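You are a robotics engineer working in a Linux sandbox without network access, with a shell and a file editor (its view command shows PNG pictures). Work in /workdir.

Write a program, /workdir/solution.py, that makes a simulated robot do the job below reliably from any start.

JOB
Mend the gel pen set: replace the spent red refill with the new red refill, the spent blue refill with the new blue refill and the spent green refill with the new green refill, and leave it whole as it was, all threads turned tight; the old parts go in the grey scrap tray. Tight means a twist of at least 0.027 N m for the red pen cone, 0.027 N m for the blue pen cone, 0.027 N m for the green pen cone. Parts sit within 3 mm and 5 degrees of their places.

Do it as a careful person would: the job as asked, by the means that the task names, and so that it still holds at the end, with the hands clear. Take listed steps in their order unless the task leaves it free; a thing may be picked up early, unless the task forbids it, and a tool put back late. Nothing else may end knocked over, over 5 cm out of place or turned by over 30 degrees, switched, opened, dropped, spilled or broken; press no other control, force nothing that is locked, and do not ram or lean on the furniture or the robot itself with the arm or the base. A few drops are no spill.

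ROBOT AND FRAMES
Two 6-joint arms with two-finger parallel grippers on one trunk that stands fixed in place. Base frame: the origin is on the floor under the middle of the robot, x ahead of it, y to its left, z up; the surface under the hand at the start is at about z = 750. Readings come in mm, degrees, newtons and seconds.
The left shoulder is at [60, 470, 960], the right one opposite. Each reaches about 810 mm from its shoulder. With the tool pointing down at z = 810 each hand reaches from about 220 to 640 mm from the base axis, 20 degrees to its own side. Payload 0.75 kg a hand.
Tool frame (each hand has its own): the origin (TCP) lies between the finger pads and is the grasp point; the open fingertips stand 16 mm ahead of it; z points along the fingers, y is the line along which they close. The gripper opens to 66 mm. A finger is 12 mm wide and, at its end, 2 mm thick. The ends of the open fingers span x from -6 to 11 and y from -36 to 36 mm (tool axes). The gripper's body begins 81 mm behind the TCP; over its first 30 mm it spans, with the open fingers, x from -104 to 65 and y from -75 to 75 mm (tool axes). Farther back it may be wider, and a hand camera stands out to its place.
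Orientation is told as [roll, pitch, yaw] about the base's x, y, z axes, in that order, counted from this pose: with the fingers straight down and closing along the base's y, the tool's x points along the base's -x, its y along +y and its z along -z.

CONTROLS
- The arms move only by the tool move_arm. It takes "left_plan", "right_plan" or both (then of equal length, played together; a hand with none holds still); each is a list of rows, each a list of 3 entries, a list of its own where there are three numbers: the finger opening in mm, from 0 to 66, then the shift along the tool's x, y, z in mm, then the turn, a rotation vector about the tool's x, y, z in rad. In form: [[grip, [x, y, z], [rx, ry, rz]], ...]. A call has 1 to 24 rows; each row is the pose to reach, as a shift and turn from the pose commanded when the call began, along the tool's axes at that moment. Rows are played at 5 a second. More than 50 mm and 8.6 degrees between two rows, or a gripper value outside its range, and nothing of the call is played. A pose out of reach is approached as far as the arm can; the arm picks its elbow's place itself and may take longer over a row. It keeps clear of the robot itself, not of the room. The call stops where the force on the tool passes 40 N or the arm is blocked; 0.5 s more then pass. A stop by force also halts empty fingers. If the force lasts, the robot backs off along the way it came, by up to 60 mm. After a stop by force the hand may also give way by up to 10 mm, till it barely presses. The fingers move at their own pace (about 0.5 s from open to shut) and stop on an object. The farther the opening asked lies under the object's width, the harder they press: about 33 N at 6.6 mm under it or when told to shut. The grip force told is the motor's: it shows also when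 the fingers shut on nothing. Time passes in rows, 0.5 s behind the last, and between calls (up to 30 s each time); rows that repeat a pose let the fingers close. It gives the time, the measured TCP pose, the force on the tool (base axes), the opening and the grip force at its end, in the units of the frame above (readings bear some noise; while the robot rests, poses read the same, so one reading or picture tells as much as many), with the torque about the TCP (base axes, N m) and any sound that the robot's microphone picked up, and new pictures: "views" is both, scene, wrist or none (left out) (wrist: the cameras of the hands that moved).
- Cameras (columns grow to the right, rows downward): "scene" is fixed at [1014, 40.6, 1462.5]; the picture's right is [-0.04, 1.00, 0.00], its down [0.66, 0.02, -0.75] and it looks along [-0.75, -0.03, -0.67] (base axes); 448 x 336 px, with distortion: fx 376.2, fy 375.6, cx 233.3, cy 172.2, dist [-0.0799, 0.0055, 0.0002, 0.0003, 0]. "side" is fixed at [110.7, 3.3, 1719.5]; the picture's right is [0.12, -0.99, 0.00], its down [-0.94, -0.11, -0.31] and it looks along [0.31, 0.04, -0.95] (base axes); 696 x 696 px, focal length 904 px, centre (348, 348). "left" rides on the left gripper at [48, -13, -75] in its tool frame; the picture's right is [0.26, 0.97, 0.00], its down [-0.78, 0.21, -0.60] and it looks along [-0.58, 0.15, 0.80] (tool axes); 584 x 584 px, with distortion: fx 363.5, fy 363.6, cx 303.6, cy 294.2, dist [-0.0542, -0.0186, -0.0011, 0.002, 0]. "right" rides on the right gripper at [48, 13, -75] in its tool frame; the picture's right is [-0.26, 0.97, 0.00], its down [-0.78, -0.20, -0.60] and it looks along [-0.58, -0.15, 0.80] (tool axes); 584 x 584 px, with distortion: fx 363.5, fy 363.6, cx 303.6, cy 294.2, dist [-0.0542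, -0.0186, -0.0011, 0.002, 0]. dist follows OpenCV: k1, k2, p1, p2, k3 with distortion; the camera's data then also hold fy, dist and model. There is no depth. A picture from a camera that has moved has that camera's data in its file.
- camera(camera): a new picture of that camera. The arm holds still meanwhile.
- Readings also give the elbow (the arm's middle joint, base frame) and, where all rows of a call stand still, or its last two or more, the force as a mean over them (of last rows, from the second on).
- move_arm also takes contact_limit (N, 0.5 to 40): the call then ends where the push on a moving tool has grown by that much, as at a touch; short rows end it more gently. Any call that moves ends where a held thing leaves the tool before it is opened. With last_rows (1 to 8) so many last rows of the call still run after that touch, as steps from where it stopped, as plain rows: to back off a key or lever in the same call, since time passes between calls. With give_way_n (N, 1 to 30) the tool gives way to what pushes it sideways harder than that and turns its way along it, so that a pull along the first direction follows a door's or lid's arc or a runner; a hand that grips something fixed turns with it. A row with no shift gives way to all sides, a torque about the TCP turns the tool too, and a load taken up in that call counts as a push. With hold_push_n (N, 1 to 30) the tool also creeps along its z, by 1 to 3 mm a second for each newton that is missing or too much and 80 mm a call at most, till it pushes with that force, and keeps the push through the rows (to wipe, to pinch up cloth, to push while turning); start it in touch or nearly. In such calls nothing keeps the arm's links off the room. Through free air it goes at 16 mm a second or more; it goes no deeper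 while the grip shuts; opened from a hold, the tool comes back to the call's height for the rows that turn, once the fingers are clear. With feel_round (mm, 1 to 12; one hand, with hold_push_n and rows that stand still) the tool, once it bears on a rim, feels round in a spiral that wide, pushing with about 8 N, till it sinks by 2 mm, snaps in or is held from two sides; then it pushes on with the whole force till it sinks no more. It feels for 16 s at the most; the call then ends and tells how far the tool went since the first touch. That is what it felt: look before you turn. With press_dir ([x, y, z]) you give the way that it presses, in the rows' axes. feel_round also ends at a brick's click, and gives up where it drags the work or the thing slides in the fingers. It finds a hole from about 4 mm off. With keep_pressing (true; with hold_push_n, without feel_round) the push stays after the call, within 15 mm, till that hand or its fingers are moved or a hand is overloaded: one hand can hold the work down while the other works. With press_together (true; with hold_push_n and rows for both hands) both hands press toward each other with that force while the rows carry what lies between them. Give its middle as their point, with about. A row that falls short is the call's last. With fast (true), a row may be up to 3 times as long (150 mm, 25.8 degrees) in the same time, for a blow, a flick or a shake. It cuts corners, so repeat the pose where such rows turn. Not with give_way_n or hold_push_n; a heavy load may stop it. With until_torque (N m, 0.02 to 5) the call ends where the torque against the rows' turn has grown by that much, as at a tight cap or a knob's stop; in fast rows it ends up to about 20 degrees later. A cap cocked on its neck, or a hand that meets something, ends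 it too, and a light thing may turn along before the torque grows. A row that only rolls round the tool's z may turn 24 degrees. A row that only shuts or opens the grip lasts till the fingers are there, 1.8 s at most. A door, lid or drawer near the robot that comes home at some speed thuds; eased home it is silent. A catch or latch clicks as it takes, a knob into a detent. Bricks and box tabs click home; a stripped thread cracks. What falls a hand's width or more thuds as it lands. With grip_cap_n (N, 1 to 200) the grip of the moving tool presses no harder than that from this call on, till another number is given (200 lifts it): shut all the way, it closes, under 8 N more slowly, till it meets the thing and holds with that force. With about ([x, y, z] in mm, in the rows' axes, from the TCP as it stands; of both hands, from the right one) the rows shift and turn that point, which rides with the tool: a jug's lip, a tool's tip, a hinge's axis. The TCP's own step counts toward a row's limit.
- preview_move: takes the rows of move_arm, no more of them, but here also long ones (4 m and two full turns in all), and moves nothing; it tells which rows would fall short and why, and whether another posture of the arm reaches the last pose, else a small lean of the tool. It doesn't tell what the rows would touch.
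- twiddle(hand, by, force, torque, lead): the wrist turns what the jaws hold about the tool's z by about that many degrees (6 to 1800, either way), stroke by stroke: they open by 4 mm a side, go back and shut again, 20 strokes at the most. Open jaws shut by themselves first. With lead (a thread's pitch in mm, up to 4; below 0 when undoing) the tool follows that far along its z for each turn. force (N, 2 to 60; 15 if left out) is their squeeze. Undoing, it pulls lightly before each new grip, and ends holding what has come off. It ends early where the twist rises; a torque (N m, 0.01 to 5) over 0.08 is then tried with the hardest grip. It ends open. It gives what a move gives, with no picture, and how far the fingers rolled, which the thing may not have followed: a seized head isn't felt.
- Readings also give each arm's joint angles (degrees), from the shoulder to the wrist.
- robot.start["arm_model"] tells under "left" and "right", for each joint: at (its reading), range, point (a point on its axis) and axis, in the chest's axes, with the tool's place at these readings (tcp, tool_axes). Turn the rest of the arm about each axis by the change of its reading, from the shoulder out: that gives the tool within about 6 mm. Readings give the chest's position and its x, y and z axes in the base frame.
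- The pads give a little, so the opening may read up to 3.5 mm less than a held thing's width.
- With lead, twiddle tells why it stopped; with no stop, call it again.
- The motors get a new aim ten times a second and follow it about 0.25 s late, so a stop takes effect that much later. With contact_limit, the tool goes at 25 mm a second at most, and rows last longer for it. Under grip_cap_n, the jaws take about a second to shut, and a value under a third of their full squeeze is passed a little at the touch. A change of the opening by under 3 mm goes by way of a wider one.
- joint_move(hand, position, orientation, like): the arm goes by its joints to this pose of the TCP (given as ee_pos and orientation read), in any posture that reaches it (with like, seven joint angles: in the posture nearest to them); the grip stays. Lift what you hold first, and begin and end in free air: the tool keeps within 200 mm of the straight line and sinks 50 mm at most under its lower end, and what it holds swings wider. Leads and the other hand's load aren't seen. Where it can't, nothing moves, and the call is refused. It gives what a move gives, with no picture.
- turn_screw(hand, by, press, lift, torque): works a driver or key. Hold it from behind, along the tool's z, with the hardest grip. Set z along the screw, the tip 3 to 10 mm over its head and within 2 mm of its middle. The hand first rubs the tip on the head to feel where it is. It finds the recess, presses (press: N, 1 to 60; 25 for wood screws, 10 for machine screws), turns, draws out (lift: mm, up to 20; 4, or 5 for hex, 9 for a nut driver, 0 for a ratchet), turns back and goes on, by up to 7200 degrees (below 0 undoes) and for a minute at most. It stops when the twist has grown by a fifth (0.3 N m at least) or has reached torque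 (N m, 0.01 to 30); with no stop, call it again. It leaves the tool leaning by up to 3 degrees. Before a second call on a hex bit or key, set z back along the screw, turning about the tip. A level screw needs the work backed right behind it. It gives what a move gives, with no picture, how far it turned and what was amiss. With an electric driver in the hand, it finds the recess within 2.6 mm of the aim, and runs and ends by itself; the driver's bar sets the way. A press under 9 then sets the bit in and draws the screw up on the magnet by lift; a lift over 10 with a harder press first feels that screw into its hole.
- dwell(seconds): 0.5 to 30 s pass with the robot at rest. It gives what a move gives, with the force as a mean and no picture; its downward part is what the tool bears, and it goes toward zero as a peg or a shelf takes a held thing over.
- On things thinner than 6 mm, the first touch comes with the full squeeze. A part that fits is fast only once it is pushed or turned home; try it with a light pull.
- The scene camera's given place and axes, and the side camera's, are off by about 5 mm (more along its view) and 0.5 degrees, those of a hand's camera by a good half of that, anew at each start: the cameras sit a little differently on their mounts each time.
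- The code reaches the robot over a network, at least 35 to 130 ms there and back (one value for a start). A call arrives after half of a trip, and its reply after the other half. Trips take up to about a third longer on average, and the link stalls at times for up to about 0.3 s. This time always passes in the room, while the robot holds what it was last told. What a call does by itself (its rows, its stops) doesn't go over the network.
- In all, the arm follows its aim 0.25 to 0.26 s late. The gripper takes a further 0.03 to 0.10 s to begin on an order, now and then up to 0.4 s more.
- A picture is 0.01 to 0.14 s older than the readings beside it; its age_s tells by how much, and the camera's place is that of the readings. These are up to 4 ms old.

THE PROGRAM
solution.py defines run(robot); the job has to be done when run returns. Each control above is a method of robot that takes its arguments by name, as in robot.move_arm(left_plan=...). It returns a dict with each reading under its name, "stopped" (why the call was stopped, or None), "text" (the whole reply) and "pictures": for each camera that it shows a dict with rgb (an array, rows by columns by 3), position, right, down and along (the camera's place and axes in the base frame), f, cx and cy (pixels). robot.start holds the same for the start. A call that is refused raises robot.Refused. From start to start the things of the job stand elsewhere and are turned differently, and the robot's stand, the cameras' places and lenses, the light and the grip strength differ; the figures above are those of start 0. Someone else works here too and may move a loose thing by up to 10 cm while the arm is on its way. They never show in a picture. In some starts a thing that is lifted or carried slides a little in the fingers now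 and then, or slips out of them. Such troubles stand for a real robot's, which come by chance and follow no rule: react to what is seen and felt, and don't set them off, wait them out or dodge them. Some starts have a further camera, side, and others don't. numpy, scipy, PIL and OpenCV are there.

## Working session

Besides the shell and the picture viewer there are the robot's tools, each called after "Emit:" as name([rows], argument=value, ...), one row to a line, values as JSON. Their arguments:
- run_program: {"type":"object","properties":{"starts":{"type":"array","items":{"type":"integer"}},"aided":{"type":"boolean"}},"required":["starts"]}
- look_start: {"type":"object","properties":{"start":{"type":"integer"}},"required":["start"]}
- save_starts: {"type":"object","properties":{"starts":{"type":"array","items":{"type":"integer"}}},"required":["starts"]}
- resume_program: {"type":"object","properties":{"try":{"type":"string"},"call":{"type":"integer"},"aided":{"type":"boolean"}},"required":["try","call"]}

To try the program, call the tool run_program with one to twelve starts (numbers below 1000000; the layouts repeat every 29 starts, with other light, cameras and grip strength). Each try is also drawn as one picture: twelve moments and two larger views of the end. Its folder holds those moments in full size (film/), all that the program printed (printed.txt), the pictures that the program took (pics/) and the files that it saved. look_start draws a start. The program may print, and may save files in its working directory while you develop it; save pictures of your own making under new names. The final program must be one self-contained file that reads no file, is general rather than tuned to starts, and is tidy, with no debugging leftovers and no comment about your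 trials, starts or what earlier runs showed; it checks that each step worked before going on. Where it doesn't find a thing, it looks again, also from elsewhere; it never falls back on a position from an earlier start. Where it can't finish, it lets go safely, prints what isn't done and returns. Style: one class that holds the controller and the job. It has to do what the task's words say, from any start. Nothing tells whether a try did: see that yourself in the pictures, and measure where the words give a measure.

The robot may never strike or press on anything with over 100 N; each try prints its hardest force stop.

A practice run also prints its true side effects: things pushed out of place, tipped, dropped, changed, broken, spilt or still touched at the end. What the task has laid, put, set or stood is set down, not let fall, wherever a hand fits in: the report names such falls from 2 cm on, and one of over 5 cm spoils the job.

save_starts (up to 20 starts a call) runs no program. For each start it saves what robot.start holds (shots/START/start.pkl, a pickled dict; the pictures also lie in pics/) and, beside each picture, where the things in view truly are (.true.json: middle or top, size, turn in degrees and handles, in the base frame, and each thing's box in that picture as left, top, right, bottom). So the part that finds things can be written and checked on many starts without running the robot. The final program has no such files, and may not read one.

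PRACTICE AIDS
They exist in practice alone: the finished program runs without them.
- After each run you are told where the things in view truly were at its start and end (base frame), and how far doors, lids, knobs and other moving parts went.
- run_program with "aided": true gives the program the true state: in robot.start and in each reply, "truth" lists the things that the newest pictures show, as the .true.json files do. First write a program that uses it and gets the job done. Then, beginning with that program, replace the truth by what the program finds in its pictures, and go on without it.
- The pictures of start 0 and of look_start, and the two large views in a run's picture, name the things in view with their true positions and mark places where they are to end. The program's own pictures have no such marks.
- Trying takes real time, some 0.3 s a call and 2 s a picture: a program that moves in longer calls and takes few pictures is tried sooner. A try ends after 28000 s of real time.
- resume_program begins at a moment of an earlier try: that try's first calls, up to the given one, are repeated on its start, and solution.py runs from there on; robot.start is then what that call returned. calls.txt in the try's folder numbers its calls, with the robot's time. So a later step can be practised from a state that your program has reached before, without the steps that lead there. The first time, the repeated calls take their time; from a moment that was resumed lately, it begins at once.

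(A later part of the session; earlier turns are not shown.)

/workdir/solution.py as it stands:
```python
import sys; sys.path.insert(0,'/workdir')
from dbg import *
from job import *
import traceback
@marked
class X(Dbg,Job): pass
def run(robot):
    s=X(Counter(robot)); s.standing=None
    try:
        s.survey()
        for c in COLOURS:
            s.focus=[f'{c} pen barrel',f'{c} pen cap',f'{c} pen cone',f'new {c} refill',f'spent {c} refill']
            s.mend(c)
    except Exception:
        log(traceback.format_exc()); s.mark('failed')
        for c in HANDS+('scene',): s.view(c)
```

```bash
cd /workdir && ls && wc -l core.py job.py dbg.py solution.py && cat core.py
```

```text
__pycache__
core.py
crop.py
dbg.py
dev.py
find.py
fing.py
fr.py
geo.py
job.py
kin.py
last.sh
lg.sh
m.png
m2.png
m_scene.png
m_side.png
mont.py
o_l.png
o_r.png
old
pics
plot.py
q.py
rect.py
runs
shots
solution.py
start0
t.py
tab.py
vis.py
  624 core.py
  443 job.py
   68 dbg.py
   16 solution.py
 1151 total
import cv2
import numpy as np
from scipy.spatial import ConvexHull
from scipy.spatial.transform import Rotation

COLOURS = ("red", "blue", "green")
CHANNEL = {"red": 0, "green": 1, "blue": 2}
VIVID = {"red": 0.35, "green": 0.22, "blue": 0.3}
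HANDS = ("left", "right")
EX, EY, EZ = np.eye(3)
DOWN = np.diag([-1.0, 1.0, -1.0])
SHOULDER = {"left": np.array([60.0, 470.0, 960.0]), "right": np.array([60.0, -470.0, 960.0])}
UPPER_ARM, FOREARM, WRIST = np.array([59.55, 0.0, 300.0]), 300.0, 199.7
LAG_UP = np.radians([0.18, 0.55, 0.42, 0.12, 0.2, 0.25])
LAG_DOWN = np.radians([-0.12, -1.0, -0.3, -0.15, -0.2, -0.15])
READING_SIGN = {"left": np.array([-1, 1, 1, -1, 1, -1]), "right": np.ones(6)}
FINGER = ConvexHull([[x, y, z] for z, xs, ys in ((16.5, (-1.5, 9), (0, 2.5)), (1.8, (-6.3, 12.5), (1.2, 9.5)), (-14, (-12, 15), (2.6, 17)),
                                               (-62, (-22, 20), (7, 40))) for x in xs for y in ys]).equations

BOARD, STAND = 759.0, 804.0
HOLE = {"red": 70.0, "blue": 0.0, "green": -70.0}
LENGTH = {"barrel": 121.0, "cap": 37.0, "cone": 19.4, "refill": 128.0, "spent": 128.0}
WIDTH = {"barrel": (8.0, 11.5), "cap": (10.0, 13.0), "cone": (7.0, 10.2), "refill": (2.0, 5.5), "spent": (1.0, 5.5)}
CELL = 2.0
GRID = np.stack(np.meshgrid(np.arange(200, 580, CELL), np.arange(-480, 480, CELL), indexing="ij"), -1)
# For the search: blur, heights over the board that show the colour, and heights that do not.
PROFILE = {"pen": (4.0, (45, 45, 94, 104, 114, 130, 152), (70, 178)), "refill": (2.0, (46, 58, 70, 82, 94, 108), (25, 135)),
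           "cap": (2.5, (32, 36), (20, 50)), "cone": (2.0, (3, 9, 15), (-12, 30))}


def turn(vector):
    return Rotation.from_rotvec(vector).as_matrix()


def turn_of(matrix):
    return Rotation.from_matrix(matrix).as_rotvec()


def unit(v):
    return v / np.linalg.norm(v)


def skew(v):
    return np.array([[0, -v[2], v[1]], [v[2], 0, -v[0]], [-v[1], v[0], 0.0]])


def tool_axes(azimuth, tilt=0.0, roll=0.0):
    """Tool axes leaning by tilt from straight down toward azimuth, then rolled about the tool (degrees)."""
    return turn(EZ * np.radians(azimuth)) @ turn(-EY * np.radians(tilt)) @ DOWN @ turn(EZ * np.radians(roll))


def forward(hand, q):
    """Tool axes, tool place, and the joints' twists (velocity at the origin, spin) for joint angles q."""
    R, p, twists = np.eye(3), SHOULDER[hand], []
    for angle, axis, link in zip(q, (EZ, EY, EY, EZ, EY, EZ), (0 * EZ, UPPER_ARM, FOREARM * EZ, 0 * EZ, 0 * EZ, WRIST * EZ)):
        w = R @ axis
        twists.append(np.r_[skew(p) @ w, w])
        k = skew(axis)
        R = R @ (np.eye(3) + np.sin(angle) * k + (1 - np.cos(angle)) * k @ k)
        p = p + R @ link
    return R, p, np.array(twists).T


def inverse(hand, R, p, near):
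    """Joint angles nearest to near for a tool pose; the arm is stretched toward a pose that is too far."""
    w = p - R[:, 2] * WRIST - SHOULDER[hand]
    upper, offset = np.linalg.norm(UPPER_ARM), np.arctan2(UPPER_ARM[0], UPPER_ARM[2])
    bend = np.arccos(np.clip((w @ w - upper ** 2 - FOREARM ** 2) / (2 * upper * FOREARM), -1, 1))
    lean = np.arctan2(np.hypot(w[0], w[1]), w[2]) - np.arctan2(FOREARM * np.sin(bend), upper + FOREARM * np.cos(bend))
    arm = [np.arctan2(w[1], w[0]), lean - offset, bend + offset]
    M = (turn(EZ * arm[0]) @ turn(EY * (lean + bend))).T @ R
    options = []
    for s in (1, -1):
        q = np.r_[arm, np.arctan2(s * M[1, 2], s * M[0, 2]), s * np.arccos(np.clip(M[2, 2], -1, 1)), np.arctan2(s * M[2, 1], -s * M[2, 0])]
        options.append(near + (q - near + np.pi) % (2 * np.pi) - np.pi)
    return min(options, key=lambda q: np.abs(q - near).sum())


def posture(hand, R, p):
    """Joint angles for a tool pose with the wrist bent the usual way."""
    q = inverse(hand, R, p, np.zeros(6))
    q = q if q[4] > 0 else q * [1, 1, 1, 1, -1, 1] + [0, 0, 0, np.pi, 0, np.pi]
    return (q + np.pi) % (2 * np.pi) - np.pi


def azimuth_of(v):
    return np.degrees(np.arctan2(v[1], v[0]))


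def tint(rgb, colour):
    """How purely pixels show a colour; the orange of wood does not count as red."""
    k = CHANNEL[colour]
    excess = rgb[..., k] - np.maximum(rgb[..., (k + 1) % 3], rgb[..., (k + 2) % 3])
    if colour == "red":
        excess = np.maximum(excess - np.maximum(rgb[..., 1] - rgb[..., 2], 0), np.minimum(excess, 0))
    return np.maximum(excess, 0) / (rgb.max(-1) + 8.0)


def pixels(view, X):
    z = np.maximum(X[:, 2], 1e-3)
    x, y = X[:, 0] / z, X[:, 1] / z
    k1, k2, p1, p2, k3 = view["dist"]
    r2 = np.minimum(x * x + y * y, 2.0)
    k = 1 + k1 * r2 + k2 * r2 ** 2 + k3 * r2 ** 3
    return np.c_[x * k + 2 * p1 * x * y + p2 * (r2 + 2 * x * x), y * k + p1 * (r2 + 2 * y * y) + 2 * p2 * x * y] * view["f"] + view["c"]


def rays(view, u):
    K = np.array([[view["f"][0], 0, view["c"][0]], [0, view["f"][1], view["c"][1]], [0, 0, 1]])
    n = cv2.undistortPointsIter(np.array(u, float).reshape(-1, 1, 2), K, view["dist"], None, None, (3, 30, 1e-7)).reshape(-1, 2)
    return np.c_[n, np.ones(len(n))]


def sample(image, u):
    return cv2.remap(image, u[..., 0].astype(np.float32), u[..., 1].astype(np.float32), cv2.INTER_LINEAR, borderMode=cv2.BORDER_REPLICATE)


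def sides(eye, z0, r0, z1, r1, n):
    """Outline samples (point, tangent, outward) on both sides of a cone frustum about z, as seen from eye."""
    slope = (r1 - r0) / (z1 - z0)
    c = (r0 + slope * (eye[2] - z0)) / max(np.hypot(eye[0], eye[1]), 1e-6)
    if abs(c) > 0.9:
        return np.zeros((0, 9))
    k, rows = (np.arange(n) + 0.5) / n, []
    for a in np.arctan2(eye[1], eye[0]) + np.arccos(c) * np.array([1, -1]):
        e = np.array([np.cos(a), np.sin(a), 0])
        rows.append(np.c_[np.outer(r0 + (r1 - r0) * k, e) + np.outer(z0 + (z1 - z0) * k, EZ), np.tile(e * slope + EZ, (n, 1)), np.tile(e, (n, 1))])
    return np.vstack(rows)


def rim(eye, z, r, out, n, free=False):
    """Outline samples on the circle that ends a coloured stretch; out is +1 at its top, -1 at its foot, 0 for a flat ring."""
    half, k = np.arccos(min(r / max(np.hypot(eye[0], eye[1]), 1e-6), 1.0)), np.linspace(-1, 1, n)
    if out == 0:
        a = k * np.pi * (1 - 1 / n)
    elif free and (eye[2] - z) * out > 0:
        a = np.pi + k * (np.pi - half) * 0.8
    else:
        a = k * half * 0.7
    a = a + np.arctan2(eye[1], eye[0])
    e = np.c_[np.cos(a), np.sin(a), 0 * a]
    return np.c_[e * r + z * EZ, -e[:, 1], e[:, 0], 0 * a, e if out == 0 else np.tile(out * EZ, (n, 1))]


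def finger_outline(opening):
    rows = []
    for side in (1, -1):
        mirror, base = np.array([1.0, side, 1.0]), EY * opening / 2
        for a, b, out, n in (([6.8, 0, 15.9], [1.0, 0, 15.9], -EY, 8), ([-1.9, 0.3, 13.0], [-11.4, 2.85, -14.0], -EY, 14),
                             ([9.3, 3.75, 13.7], [11.7, 8.8, 1.8], EX + 0.3 * EZ, 12)):
            a, b = (a + base) * mirror, (b + base) * mirror
            rows.append(np.c_[np.linspace(a, b, n), np.tile(unit(b - a), (n, 1)), np.tile(out * mirror, (n, 1))])
    return np.vstack(rows)


def find_edges(view, u, normal, colour, reach):
    """Offsets along the normals (pixels) of the nearest edges that lead out of a colour (None: out of black)."""
    span = int(np.ceil(reach.max()))
    s = np.arange(-span - 3, span + 8.01, 0.5)
    line, along = u[:, None] + s[None, :, None] * normal[:, None], np.c_[-normal[:, 1], normal[:, 0]][:, None]
    rgb = sum(sample(view["rgb"], line + k * along) for k in (-1, 0, 1)) / 3
    level = -np.log(rgb.max(-1) + 15) / 2 if colour is None else tint(rgb, colour)
    step = level[:, 4:-18] - level[:, 8:-14]
    if colour:
        step = step * (level[:, 2:-20] > VIVID[colour])
    away = np.abs(s[6:-16]) / reach[:, None]
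    step = step * (away <= 1)
    k, i = (step * (1 - 0.4 * away)).argmax(1), np.arange(len(u))
    strong = step[i, k] > 0.12
    if colour:
        beyond = level[i[:, None], k[:, None] + np.arange(9, 19)] - level[i, k + 22][:, None]
        sheen = np.cumprod(beyond > 0.13, 1).sum(1) * (rgb[i, k + 9].max(1) > 1.1 * rgb[i, k + 2].max(1))
        k = k + np.where(sheen > 0, np.minimum(sheen + 2, 10), 0)
    window = rgb[i[:, None], k[:, None] + np.arange(13)]
    inside, outside = window[:, :2].mean(1), window[:, -2:].mean(1)
    if colour is None:
        window, telling = window - inside[:, None], outside - inside
    else:
        inside = inside / np.linalg.norm(inside, axis=1)[:, None].clip(1e-6)
        telling = outside - inside * (inside * outside).sum(1)[:, None]
    contrast = (telling ** 2).sum(1)
    share = np.clip((window * telling[:, None]).sum(2) / contrast[:, None].clip(1e-6), 0, 1)
    offset = s[k + 6] + 3 - 0.5 * (share[:, 1:-1].sum(1) + 0.5 * (share[:, 0] + share[:, -1]))
    if colour:
        offset = np.where(sheen > 0, s[k + 6] + 0.25, offset)
    return offset, strong & ((contrast > 12 ** 2) | (colour is not None and sheen > 0))


def blur(image, mm):
    return cv2.GaussianBlur(image, (0, 0), mm / CELL)


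def shifted(image, offset):
    return cv2.warpAffine(image, np.float32([[1, 0, -offset[1] / CELL], [0, 1, -offset[0] / CELL]]), image.shape[::-1])


def peak(score):
    at = np.unravel_index(score.argmax(), score.shape)
    return score[at], GRID[at]


class Trouble(Exception):
    """A step did not work."""


class Core:
    def __init__(self, robot):
        self.robot = robot
        self.nodes, self.cov = {}, np.zeros((0, 0))
        self.arm = {}
        for h in HANDS:
            self.arm[h] = dict(q=np.zeros(6), grip=66.0, up=LAG_UP.copy(), down=LAG_DOWN.copy(), drag=[])
            self.add(h, None, None, None, np.radians([1.2, 0.5, 0.6, 3.0, 1.2, 3.0]))
        self.read(robot.start)
        for h in HANDS:
            self.arm[h]["aim"] = self.arm[h]["q"].copy()
            for axis, value in zip(np.eye(3), self.pose(h)[1]):
                self.assume(h, 0 * EZ, axis, value, 4.0)
        for name, picture in robot.start["pictures"].items():
            U, _, Vt = np.linalg.svd(np.array([picture["right"], picture["down"], picture["along"]], float).T)
            R, p = U @ Vt, np.array(picture["position"], float)
            if name in HANDS:
                Rh, ph = self.pose(name)
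                self.add(name + " camera", name, Rh.T @ R, Rh.T @ (p - ph), self.spread(3.0, 0.3))
            else:
                self.add(name + " camera", None, R, p, self.spread(6.0, 0.5))

    # estimate
    @staticmethod
    def spread(mm, degrees):
        return np.r_[np.broadcast_to(mm, 3), np.radians(np.broadcast_to(degrees, 3))]

    def add(self, name, parent, R, p, sigma):
        if name not in self.nodes:
            n = len(self.cov)
            self.nodes[name] = dict(at=slice(n, n + 6), dq=np.zeros(6))
            self.cov = np.pad(self.cov, (0, 6))
        node = self.nodes[name]
        node.update(parent=parent, R=R, p=p)
        self.cov[node["at"], :] = self.cov[:, node["at"]] = 0
        self.loosen(name, sigma)

    def loosen(self, name, sigma):
        at = self.nodes[name]["at"]
        self.cov[at, at] += np.diag(np.square(sigma))

    def attach(self, name, parent, sigma):
        R, p = self.relative(name, parent)
        self.add(name, parent, R, p, sigma)

    def locate(self, name):
        """Axes, place and state-to-twist matrix of a node. Its errors are shifts and turns along its own axes."""
        if name is None:
            return np.eye(3), np.zeros(3), np.zeros((6, len(self.cov)))
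        node = self.nodes[name]
        R, p, J = self.locate(node["parent"])
        if name in HANDS:
            R, p, J[:, node["at"]] = forward(name, self.arm[name]["q"] + node["dq"])
        else:
            R, p = R @ node["R"], p + R @ node["p"]
            J[:, node["at"]] = np.block([[R, skew(p) @ R], [0 * R, R]])
        return R, p, J

    def pose(self, name):
        return self.locate(name)[:2]

    def point(self, name, z):
        R, p = self.pose(name)
        return p + R[:, 2] * z

    def relative(self, name, frame):
        (R, p), (Rf, pf) = self.pose(name), self.pose(frame)
        return Rf.T @ R, Rf.T @ (p - pf)

    def shift_state(self, prior, x):
        for name, old in prior.items():
            node, d = self.nodes[name], x[old["at"]]
            if name in HANDS:
                node["dq"] = old["dq"] + d
            else:
                node["R"], node["p"] = old["R"] @ turn(d[3:]), old["p"] + old["R"] @ d[:3]

    def assume(self, name, local, direction, value, sigma, frame=None):
        """Take in that a point of a node lies at value along a direction; the direction may ride with another node."""
        R, p, J = self.locate(name)
        at = p + R @ local
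        row = np.r_[direction, np.cross(at, direction)] @ (J - self.locate(frame)[2])
        gain = self.cov @ row / (row @ self.cov @ row + sigma ** 2)
        self.shift_state({key: dict(node) for key, node in self.nodes.items()}, gain * (value - direction @ at))
        self.cov = self.cov - np.outer(gain, row @ self.cov)

    def sighted(self, view, name, points, places):
        """Take in that a view shows points of a node where it would show these places."""
        R, p = self.pose(view["camera"])
        for local, ray in zip(points, (places - p) @ R):
            for side in (EX, EY):
                R, p = self.pose(view["camera"])
                normal = R @ unit(np.cross(ray, side))
                self.assume(name, local, normal, normal @ p, 2.5, view["camera"])

    def may_have_slid(self, name, mm, degrees):
        """Allow for a held part's sliding and pivoting between the pads."""
        node = self.nodes[name]
        ways = np.array([np.r_[EX * mm, 0 * EX], np.r_[EZ * mm, 0 * EX], np.r_[np.cross(EY, node["p"] - 10 * EZ), EY] * np.radians(degrees)])
        ways = np.c_[ways[:, :3] @ node["R"], ways[:, 3:] @ node["R"]]
        self.cov[node["at"], node["at"]] += ways.T @ ways

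    def outline(self, name, eye):
        """(colour, samples) of the outline of a node, in its own frame, for a camera at eye."""
        if name in HANDS:
            return [(None, finger_outline(self.arm[name]["width"]))]
        if name == "stand":
            return [(c, rim(eye - y * EY, 0, 12.8, 0, 28) + np.r_[y * EY, np.zeros(6)]) for c, y in HOLE.items()]
        (colour, kind), parent = name.split(), self.nodes[name]["parent"]
        if kind == "barrel":
            rows = [sides(eye, 80.6, 5.37, 110.7, 5.37, 10), rim(eye, 80.6, 5.37, -1, 7), rim(eye, 110.7, 5.37, 1, 7)]
            if parent != "stand":
                rows += [sides(eye, 1, 4.6, 7, 4.6, 4), rim(eye, 0, 4.6, -1, 7)]
        elif kind == "refill" and parent == colour + " barrel":
            rows = [sides(eye, 22, 2.45, 66, 2.45, 10), sides(eye, 113.5, 1.7, 117, 1.7, 3), rim(eye, 19.2, 2.45, -1, 7)]
< truncated lines 359-401 >
...((rows @ self.cov) * rows).sum(1).clip(0)) + 3, limit)
            out.append((rows, *find_edges(view, u, normal, colour, reach), normal, u))
        return [np.concatenate(part) for part in zip(*out)]

    def fit(self, sights):
        """Refine the estimate from (view, names) pairs; tell for each view and name how many outline samples agree.

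        Each outline may also seem a little swollen and shifted in its picture."""
        prior, n = {name: dict(node) for name, node in self.nodes.items()}, len(self.cov)
        pairs = [(view, name) for view, names in sights for name in names]
        cov = np.diag(np.r_[np.zeros(n), np.tile([0.5, 0.25, 0.25], len(pairs)) ** 2])
        cov[:n, :n], x = self.cov, np.zeros(len(cov))
        for limit in (30, 20, 12, 7, 4, 3, 3):
            seen, blocks = [self.measure(view, name, limit) for view, name in pairs], []
            for k, (rows, offset, found, normal, _) in enumerate(seen):
                blocks.append(np.c_[rows, np.zeros((len(rows), 3 * len(pairs))), offset + rows @ x[:n]])
                blocks[k][:, n + 3 * k:n + 3 * k + 3] = np.c_[np.ones(len(rows)), normal]
                blocks[k] = blocks[k][found]
            rows, offsets = np.vstack(blocks)[:, :-1], np.vstack(blocks)[:, -1]
            used = np.abs(rows).sum(0) > 0
            rows = rows[:, used]
            for scale in np.array([1, 0.5, 0.3, 0.25]) * limit:
                weight = 1 / (1 + ((offsets - rows @ x[used]) / scale) ** 2) ** 2 / max(0.7, limit / 6) ** 2
                information = (rows.T * weight) @ rows
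                gain = cov[:, used] @ np.linalg.inv(np.eye(used.sum()) + information @ cov[np.ix_(used, used)])
                x = gain @ (rows.T @ (weight * offsets))
            self.shift_state(prior, x)
        cov = (cov - gain @ information @ cov[used])[:n, :n]
        self.cov = (cov + cov.T) / 2
        self.seen = [(view, name, m, x[n + 3 * k]) for k, ((view, name), m) in enumerate(zip(pairs, seen))]
        agree = {}
        for (_, name), block in zip(pairs, blocks):
            agree[name] = agree.get(name, 0) + int((np.abs(block[:, -1] - block[:, :-1] @ x) < 1.0).sum())
        return agree

    def view(self, camera, reply=None):
        picture = (reply or self.read(self.robot.camera(camera=camera)))["pictures"][camera]
        return dict(camera=camera + " camera", rgb=np.asarray(picture["rgb"], np.float32), dist=np.array(picture.get("dist", [0] * 5), float),
                    f=np.array([picture["f"], picture.get("fy", picture["f"])]), c=np.array([picture["cx"], picture["cy"]]))

    # search
    def project(self, view, points):
        R, p = self.pose(view["camera"])
        return pixels(view, (points.reshape(-1, 3) - p) @ R).reshape(*points.shape[:-1], 2)

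    def overhead(self, view, image, z, outside=0.0):
        """An image from a view, laid onto the level z over the bench."""
        u = self.project(view, np.dstack([GRID, np.full(GRID.shape[:2], z)])).astype(np.float32)
        return cv2.remap(image.astype(np.float32), u, None, cv2.INTER_LINEAR, borderValue=outside)

    def upright_score(self, view, image, kind):
        """For each place on the bench, how well an upright thing there would explain an image of its colour."""
        radius, showing, blank = PROFILE[kind]
        levels = [self.overhead(view, image, BOARD + z) for z in showing + blank]
        levels = np.maximum([blur(level, radius) - blur(level, 4 * radius) for level in levels], 0) + 0.002
        return np.mean(levels[:len(showing)] ** 0.25, 0) ** 2 - 0.3 * np.mean(levels[len(showing):] ** 0.5, 0)

    def seek_stand(self, view):
        """Score, place and turn of the likeliest row of three pens."""
        maps = {c: self.upright_score(view, tint(view["rgb"], c), "pen").clip(0) for c in COLOURS}
        return max(((*peak(np.cbrt(np.prod([shifted(maps[c], turn(EZ * yaw)[:2, 1] * HOLE[c]) for c in COLOURS], 0))), yaw)
                    for yaw in np.radians(np.arange(-180, 180, 2))), key=lambda found: found[0])

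    def seek_part(self, view, name):
        """Scores for an upright part, with the other things of its colour left out."""
        colour, kind = name.split()
        image = tint(view["rgb"], colour)
        ring = self.hole(colour) + np.outer([-1, 1], EZ)
        for ends in [ring] + [[self.point(other, 0), self.point(other, LENGTH[other.split()[1]])]
                              for other in self.nodes if other.startswith(colour) and other != name]:
            width = (32 if ends is ring else 20) * view["f"][0] / np.linalg.norm(ends - self.pose(view["camera"])[1], axis=1).min()
            cv2.line(image, *self.project(view, np.array(ends)).clip(-5000, 5000).astype(int).tolist(), 0, int(min(width, 200)) + 1)
        return self.upright_score(view, image, kind)

    def seek_tray(self, view):
        """Score, place and turn of the likeliest grey rectangle amid wood."""
        rgb = cv2.GaussianBlur(view["rgb"], (0, 0), 0.7)
        wood = self.overhead(view, (rgb[..., 0] - rgb[..., 2]) / (rgb[..., 0] + rgb[..., 2] + 10), BOARD + 12, np.nan)
        wood, seen, found = blur(np.nan_to_num(wood), 3), np.isfinite(wood).astype(np.float32), []
        for yaw in np.radians(np.arange(-90, 90, 3)):
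            axes, steps = turn(EZ * yaw)[:2, :2], []
            for k, half, other in ((0, 90, 45), (1, 45, 90)):
                for out in (axes[:, k], -axes[:, k]):
                    step = (shifted(wood, 6 * out) - shifted(wood, -6 * out)).clip(-0.15, 0.15) * shifted(seen, 12 * out) * seen
                    steps.append(np.mean([shifted(step, out * half + axes[:, 1 - k] * other * t) for t in (-0.75, -0.25, 0.25, 0.75)], 0))
            found.append((*peak(np.mean(steps, 0) + np.min(steps, 0)), yaw))
        return max(found, key=lambda f: f[0])

    # arms
    def read(self, reply):
        self.reply = reply
        for h in HANDS:
            if h + "_ee_pos" in reply:
                arm = self.arm[h]
                R = Rotation.from_euler("xyz", reply[h + "_orientation"], degrees=True).as_matrix() @ DOWN
                joints = np.radians(reply[h + "_joint angles"])[[0, 1, 3, 4, 5, 6]] * READING_SIGN[h]
                q = inverse(h, R, np.array(reply[h + "_ee_pos"], float), joints)
                moved = np.abs(q - arm["q"]).max() if arm["q"].any() else 0.0
                self.loosen(h, np.radians([0.3, 0.3, 0.4, 0.7, 0.7, 0.7]) * np.sqrt(min(0.01 + moved, 1.0)))
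                arm.update(q=q, width=reply[h + "_width"], force=np.array(reply[h + "_force"]), torque=1000 * np.array(reply[h + "_ft_torque"]))
        return reply

    def play(self, hand, aims, grip=None, **options):
        """Command joint angles, a row each, with one opening for all rows or one for each."""
        arm = self.arm[hand]
        grips = np.broadcast_to(arm["grip"] if grip is None else grip, len(aims))
        for k in range(0, len(aims), 24):
            R0, p0, _ = forward(hand, arm["aim"])
            rows = []
            for arm["aim"], arm["grip"] in zip(aims[k:k + 24], grips[k:]):
                R, p, _ = forward(hand, arm["aim"])
                rows.append([float(arm["grip"]), (R0.T @ (p - p0)).tolist(), turn_of(R0.T @ R).tolist()])
            self.read(self.robot.move_arm(**{hand + "_plan": rows}, **options))
            if self.reply["stopped"]:
                arm["aim"] = arm["q"].copy()
                break
        return self.reply

    def grip(self, hand, opening, **options):
        self.play(hand, [self.arm[hand]["aim"]], opening, **options)
        return self.arm[hand]["width"]

    def slack(self, hand):
        """The lead of the command at which the joints neither rise nor creep down."""
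        return 0.57 * self.arm[hand]["up"] + 0.43 * self.arm[hand]["down"]

    def learn(self, hand, error):
        """Correct the leads by how far the joints have stayed off their goals."""
        arm = self.arm[hand]
        if self.push(hand) < 2.0:
            offset = np.clip(arm["up"] - LAG_UP + error, -0.035, 0.035)
            arm["up"], arm["down"] = LAG_UP + offset, LAG_DOWN + offset

    def follow(self, hand, path, learn=True, **options):
        """Lead the joints along a path of true angles, commanding ahead of each by its friction."""
        arm = self.arm[hand]
        aims, last, way = [], arm["q"], np.zeros(6)
        for q in np.array(path) - self.nodes[hand]["dq"]:
            going = np.abs(q - last) > np.radians(0.05)
            way, last = np.where(going, np.sign(q - last), way), np.where(going, q, last)
            aims.append(last + np.select([way > 0, way < 0], [arm["up"], arm["down"]], self.slack(hand)))
        self.play(hand, self.spaced(hand, aims), **options)
        if learn and not self.reply["stopped"]:
            if way[1] > 0:
                arm["drag"] = arm["drag"][-8:] + [self.bearing(hand)]
            self.learn(hand, 0.85 * (last - arm["q"]) * np.abs(way))

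    def spaced(self, hand, aims):
        """The aims, with rows put in where one would step too far."""
        out, last = [], self.arm[hand]["aim"]
        for q in aims:
            (R0, p0, _), (R, p, _) = forward(hand, last), forward(hand, q)
            n = int(max(np.linalg.norm(p - p0) / 44, np.degrees(np.linalg.norm(turn_of(R0.T @ R))) / 7.6)) + 1
            out += list(np.linspace(last, q, n + 1)[1:])
            last = q
        return out

    def joints(self, hand):
        return self.arm[hand]["q"] + self.nodes[hand]["dq"]

    def line(self, hand, q, R, p, step=25.0):
        """Joint angles that lead the tool from the posture q straight to a pose."""
        R0, p0, _ = forward(hand, q)
        spin, path = turn_of(R @ R0.T), [q]
        n = int(max(np.linalg.norm(p - p0) / step, np.degrees(np.linalg.norm(spin)) / 6)) + 1
        for k in np.arange(1, n + 1) / n:
            path.append(inverse(hand, turn(spin * k) @ R0, p0 + (p - p0) * k, path[-1]))
        return path[1:]

    def move(self, hand, R, *places, step=30.0, **options):
        path = [self.joints(hand)]
        for p in places:
            path += self.line(hand, path[-1], R, p, step)
        self.follow(hand, path[1:], **options)

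    def swing(self, hand, R, p, **options):
        """Change the posture by turning the wrist joints evenly while the tool point goes straight."""
        q0, goal = self.joints(hand), posture(hand, R, p)
        p0, path = forward(hand, q0)[1], []
        n = int(max(np.linalg.norm(p - p0) / 35, np.degrees(np.abs(goal - q0).max()) / 6)) + 1
        for k in np.arange(1, n + 1) / n:
            q = q0 + (goal - q0) * k
            for _ in range(4):
                _, at, twists = forward(hand, q)
                J = (twists[:3] - skew(at) @ twists[3:])[:, :3]
                q[:3] += J.T @ np.linalg.solve(J @ J.T + 400 * np.eye(3), p0 + (p - p0) * k - at)
            path.append(q)
        self.follow(hand, path, **options)

    def sinking(self, hand, local):
        """The way that a point of the tool goes, for each millimetre down, when the shoulder alone lowers it; and the angle for that."""
        R, p, twists = forward(hand, self.joints(hand))
        way = twists[:3, 1] + np.cross(twists[3:, 1], p + R @ local)
        return way / -way[2], -1 / way[2]

    def steer(self, hand, local, goal, tolerance=(0.9, 0.9, 1.5), above=0.0, tries=8):
        """Bring a point that rides with the tool to goal, or so far above that it would sink to goal, with the joints that stick least.

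        The tolerances lie along the pads, across them, and upward. Tells how many steps it took."""
        arm, tolerance = self.arm[hand], np.array(tolerance)
        way_down = self.sinking(hand, local)[0]
        goal = goal - above * way_down
        for attempt in range(tries):
            R, p, twists = forward(hand, self.joints(hand))
            at, across = p + R @ local, unit(R[:, 1] * [1, 1, 0])
            axes = np.array([np.cross(across, EZ), across, EZ])
            axes[:2, 2] = axes[:2] @ way_down * (above > 0)
            miss = axes @ (goal - at)
            if (np.abs(miss) < tolerance).all():
                return attempt
            if np.hypot(*miss[:2]) > 4 or abs(miss[2]) > tolerance[2] + 0.5:
                self.move(hand, R, p + goal - at)
                continue
            J = axes @ (twists[:3] - skew(at) @ twists[3:]) / tolerance[:, None]
            ease = np.array([0.15, 0.0, 0.2, 1.0, 1.0, 20.0 if abs(miss[1]) < 1.5 and abs(local[0]) > 15 else 1.0]) ** 2
            wanted = miss / tolerance * (np.abs(miss) > 0.7 * tolerance)
            step = 0.9 * ease * (J.T @ np.linalg.solve((J * ease) @ J.T + np.diag([300, 300, 3000]), wanted))
            if abs(miss[2]) > tolerance[2]:
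                step[1] -= 0.7 * miss[2] * self.sinking(hand, local)[1]
            way = np.sign(step) * (np.linalg.norm(J * step, axis=0) > 0.25)
            goal_q = arm["q"] + step * np.abs(way)
            self.play(hand, [goal_q + np.select([way > 0, way < 0], [arm["up"], arm["down"]], self.slack(hand))])
            self.learn(hand, 0.6 * (goal_q - arm["q"]))
        return tries

    def bearing(self, hand):
        """The upward force on the tool, as the shoulder joint feels it."""
        arm = self.arm[hand]
        _, p, twists = forward(hand, arm["q"])
        way = twists[:3, 1] + np.cross(twists[3:, 1], p)
        return (arm["force"] @ way + arm["torque"] @ twists[3:, 1]) / way[2]

    def push(self, hand):
        """How much harder the tool bears down than it does when it sinks through free air."""
        return self.bearing(hand) - np.median(self.arm[hand]["drag"] or [5.0])

    def sink(self, hand, local, depth, force):
        """Lower a point of the tool by the shoulder alone, in small steps, until it has sunk by depth or pushes with a force; tell how far it sank."""
        arm, rate = self.arm[hand], self.sinking(hand, local)[1]
        first, aim = arm["q"][1], self.relax(hand)
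        aim[1] = first + arm["up"][1]
        for _ in range(int(depth / 2 + force) + 4):
            aim = aim + 2.0 * rate * np.eye(6)[1]
            self.play(hand, [aim])
            if arm["q"][1] - first > depth * rate or self.push(hand) > force:
                break
        return (arm["q"][1] - first) / rate

    def relax(self, hand):
        """The command that keeps a free arm where it is."""
        return self.arm[hand]["q"] + self.slack(hand)

    def set_down(self, hand, R, p, force=2.5, most=24.0, until=None):
        """Lower the tool to p and on in small steps until it pushes with a force or a sound is heard; tell which."""
        self.move(hand, R, p + 3 * EZ, step=8)
        for depth in np.arange(0.0, most, 2.0):
            if until and until in str(self.reply.get("heard")):
                return until
            if self.push(hand) > force:
                return "push"
            self.move(hand, R, p - depth * EZ, step=6, learn=False)
        return None
```

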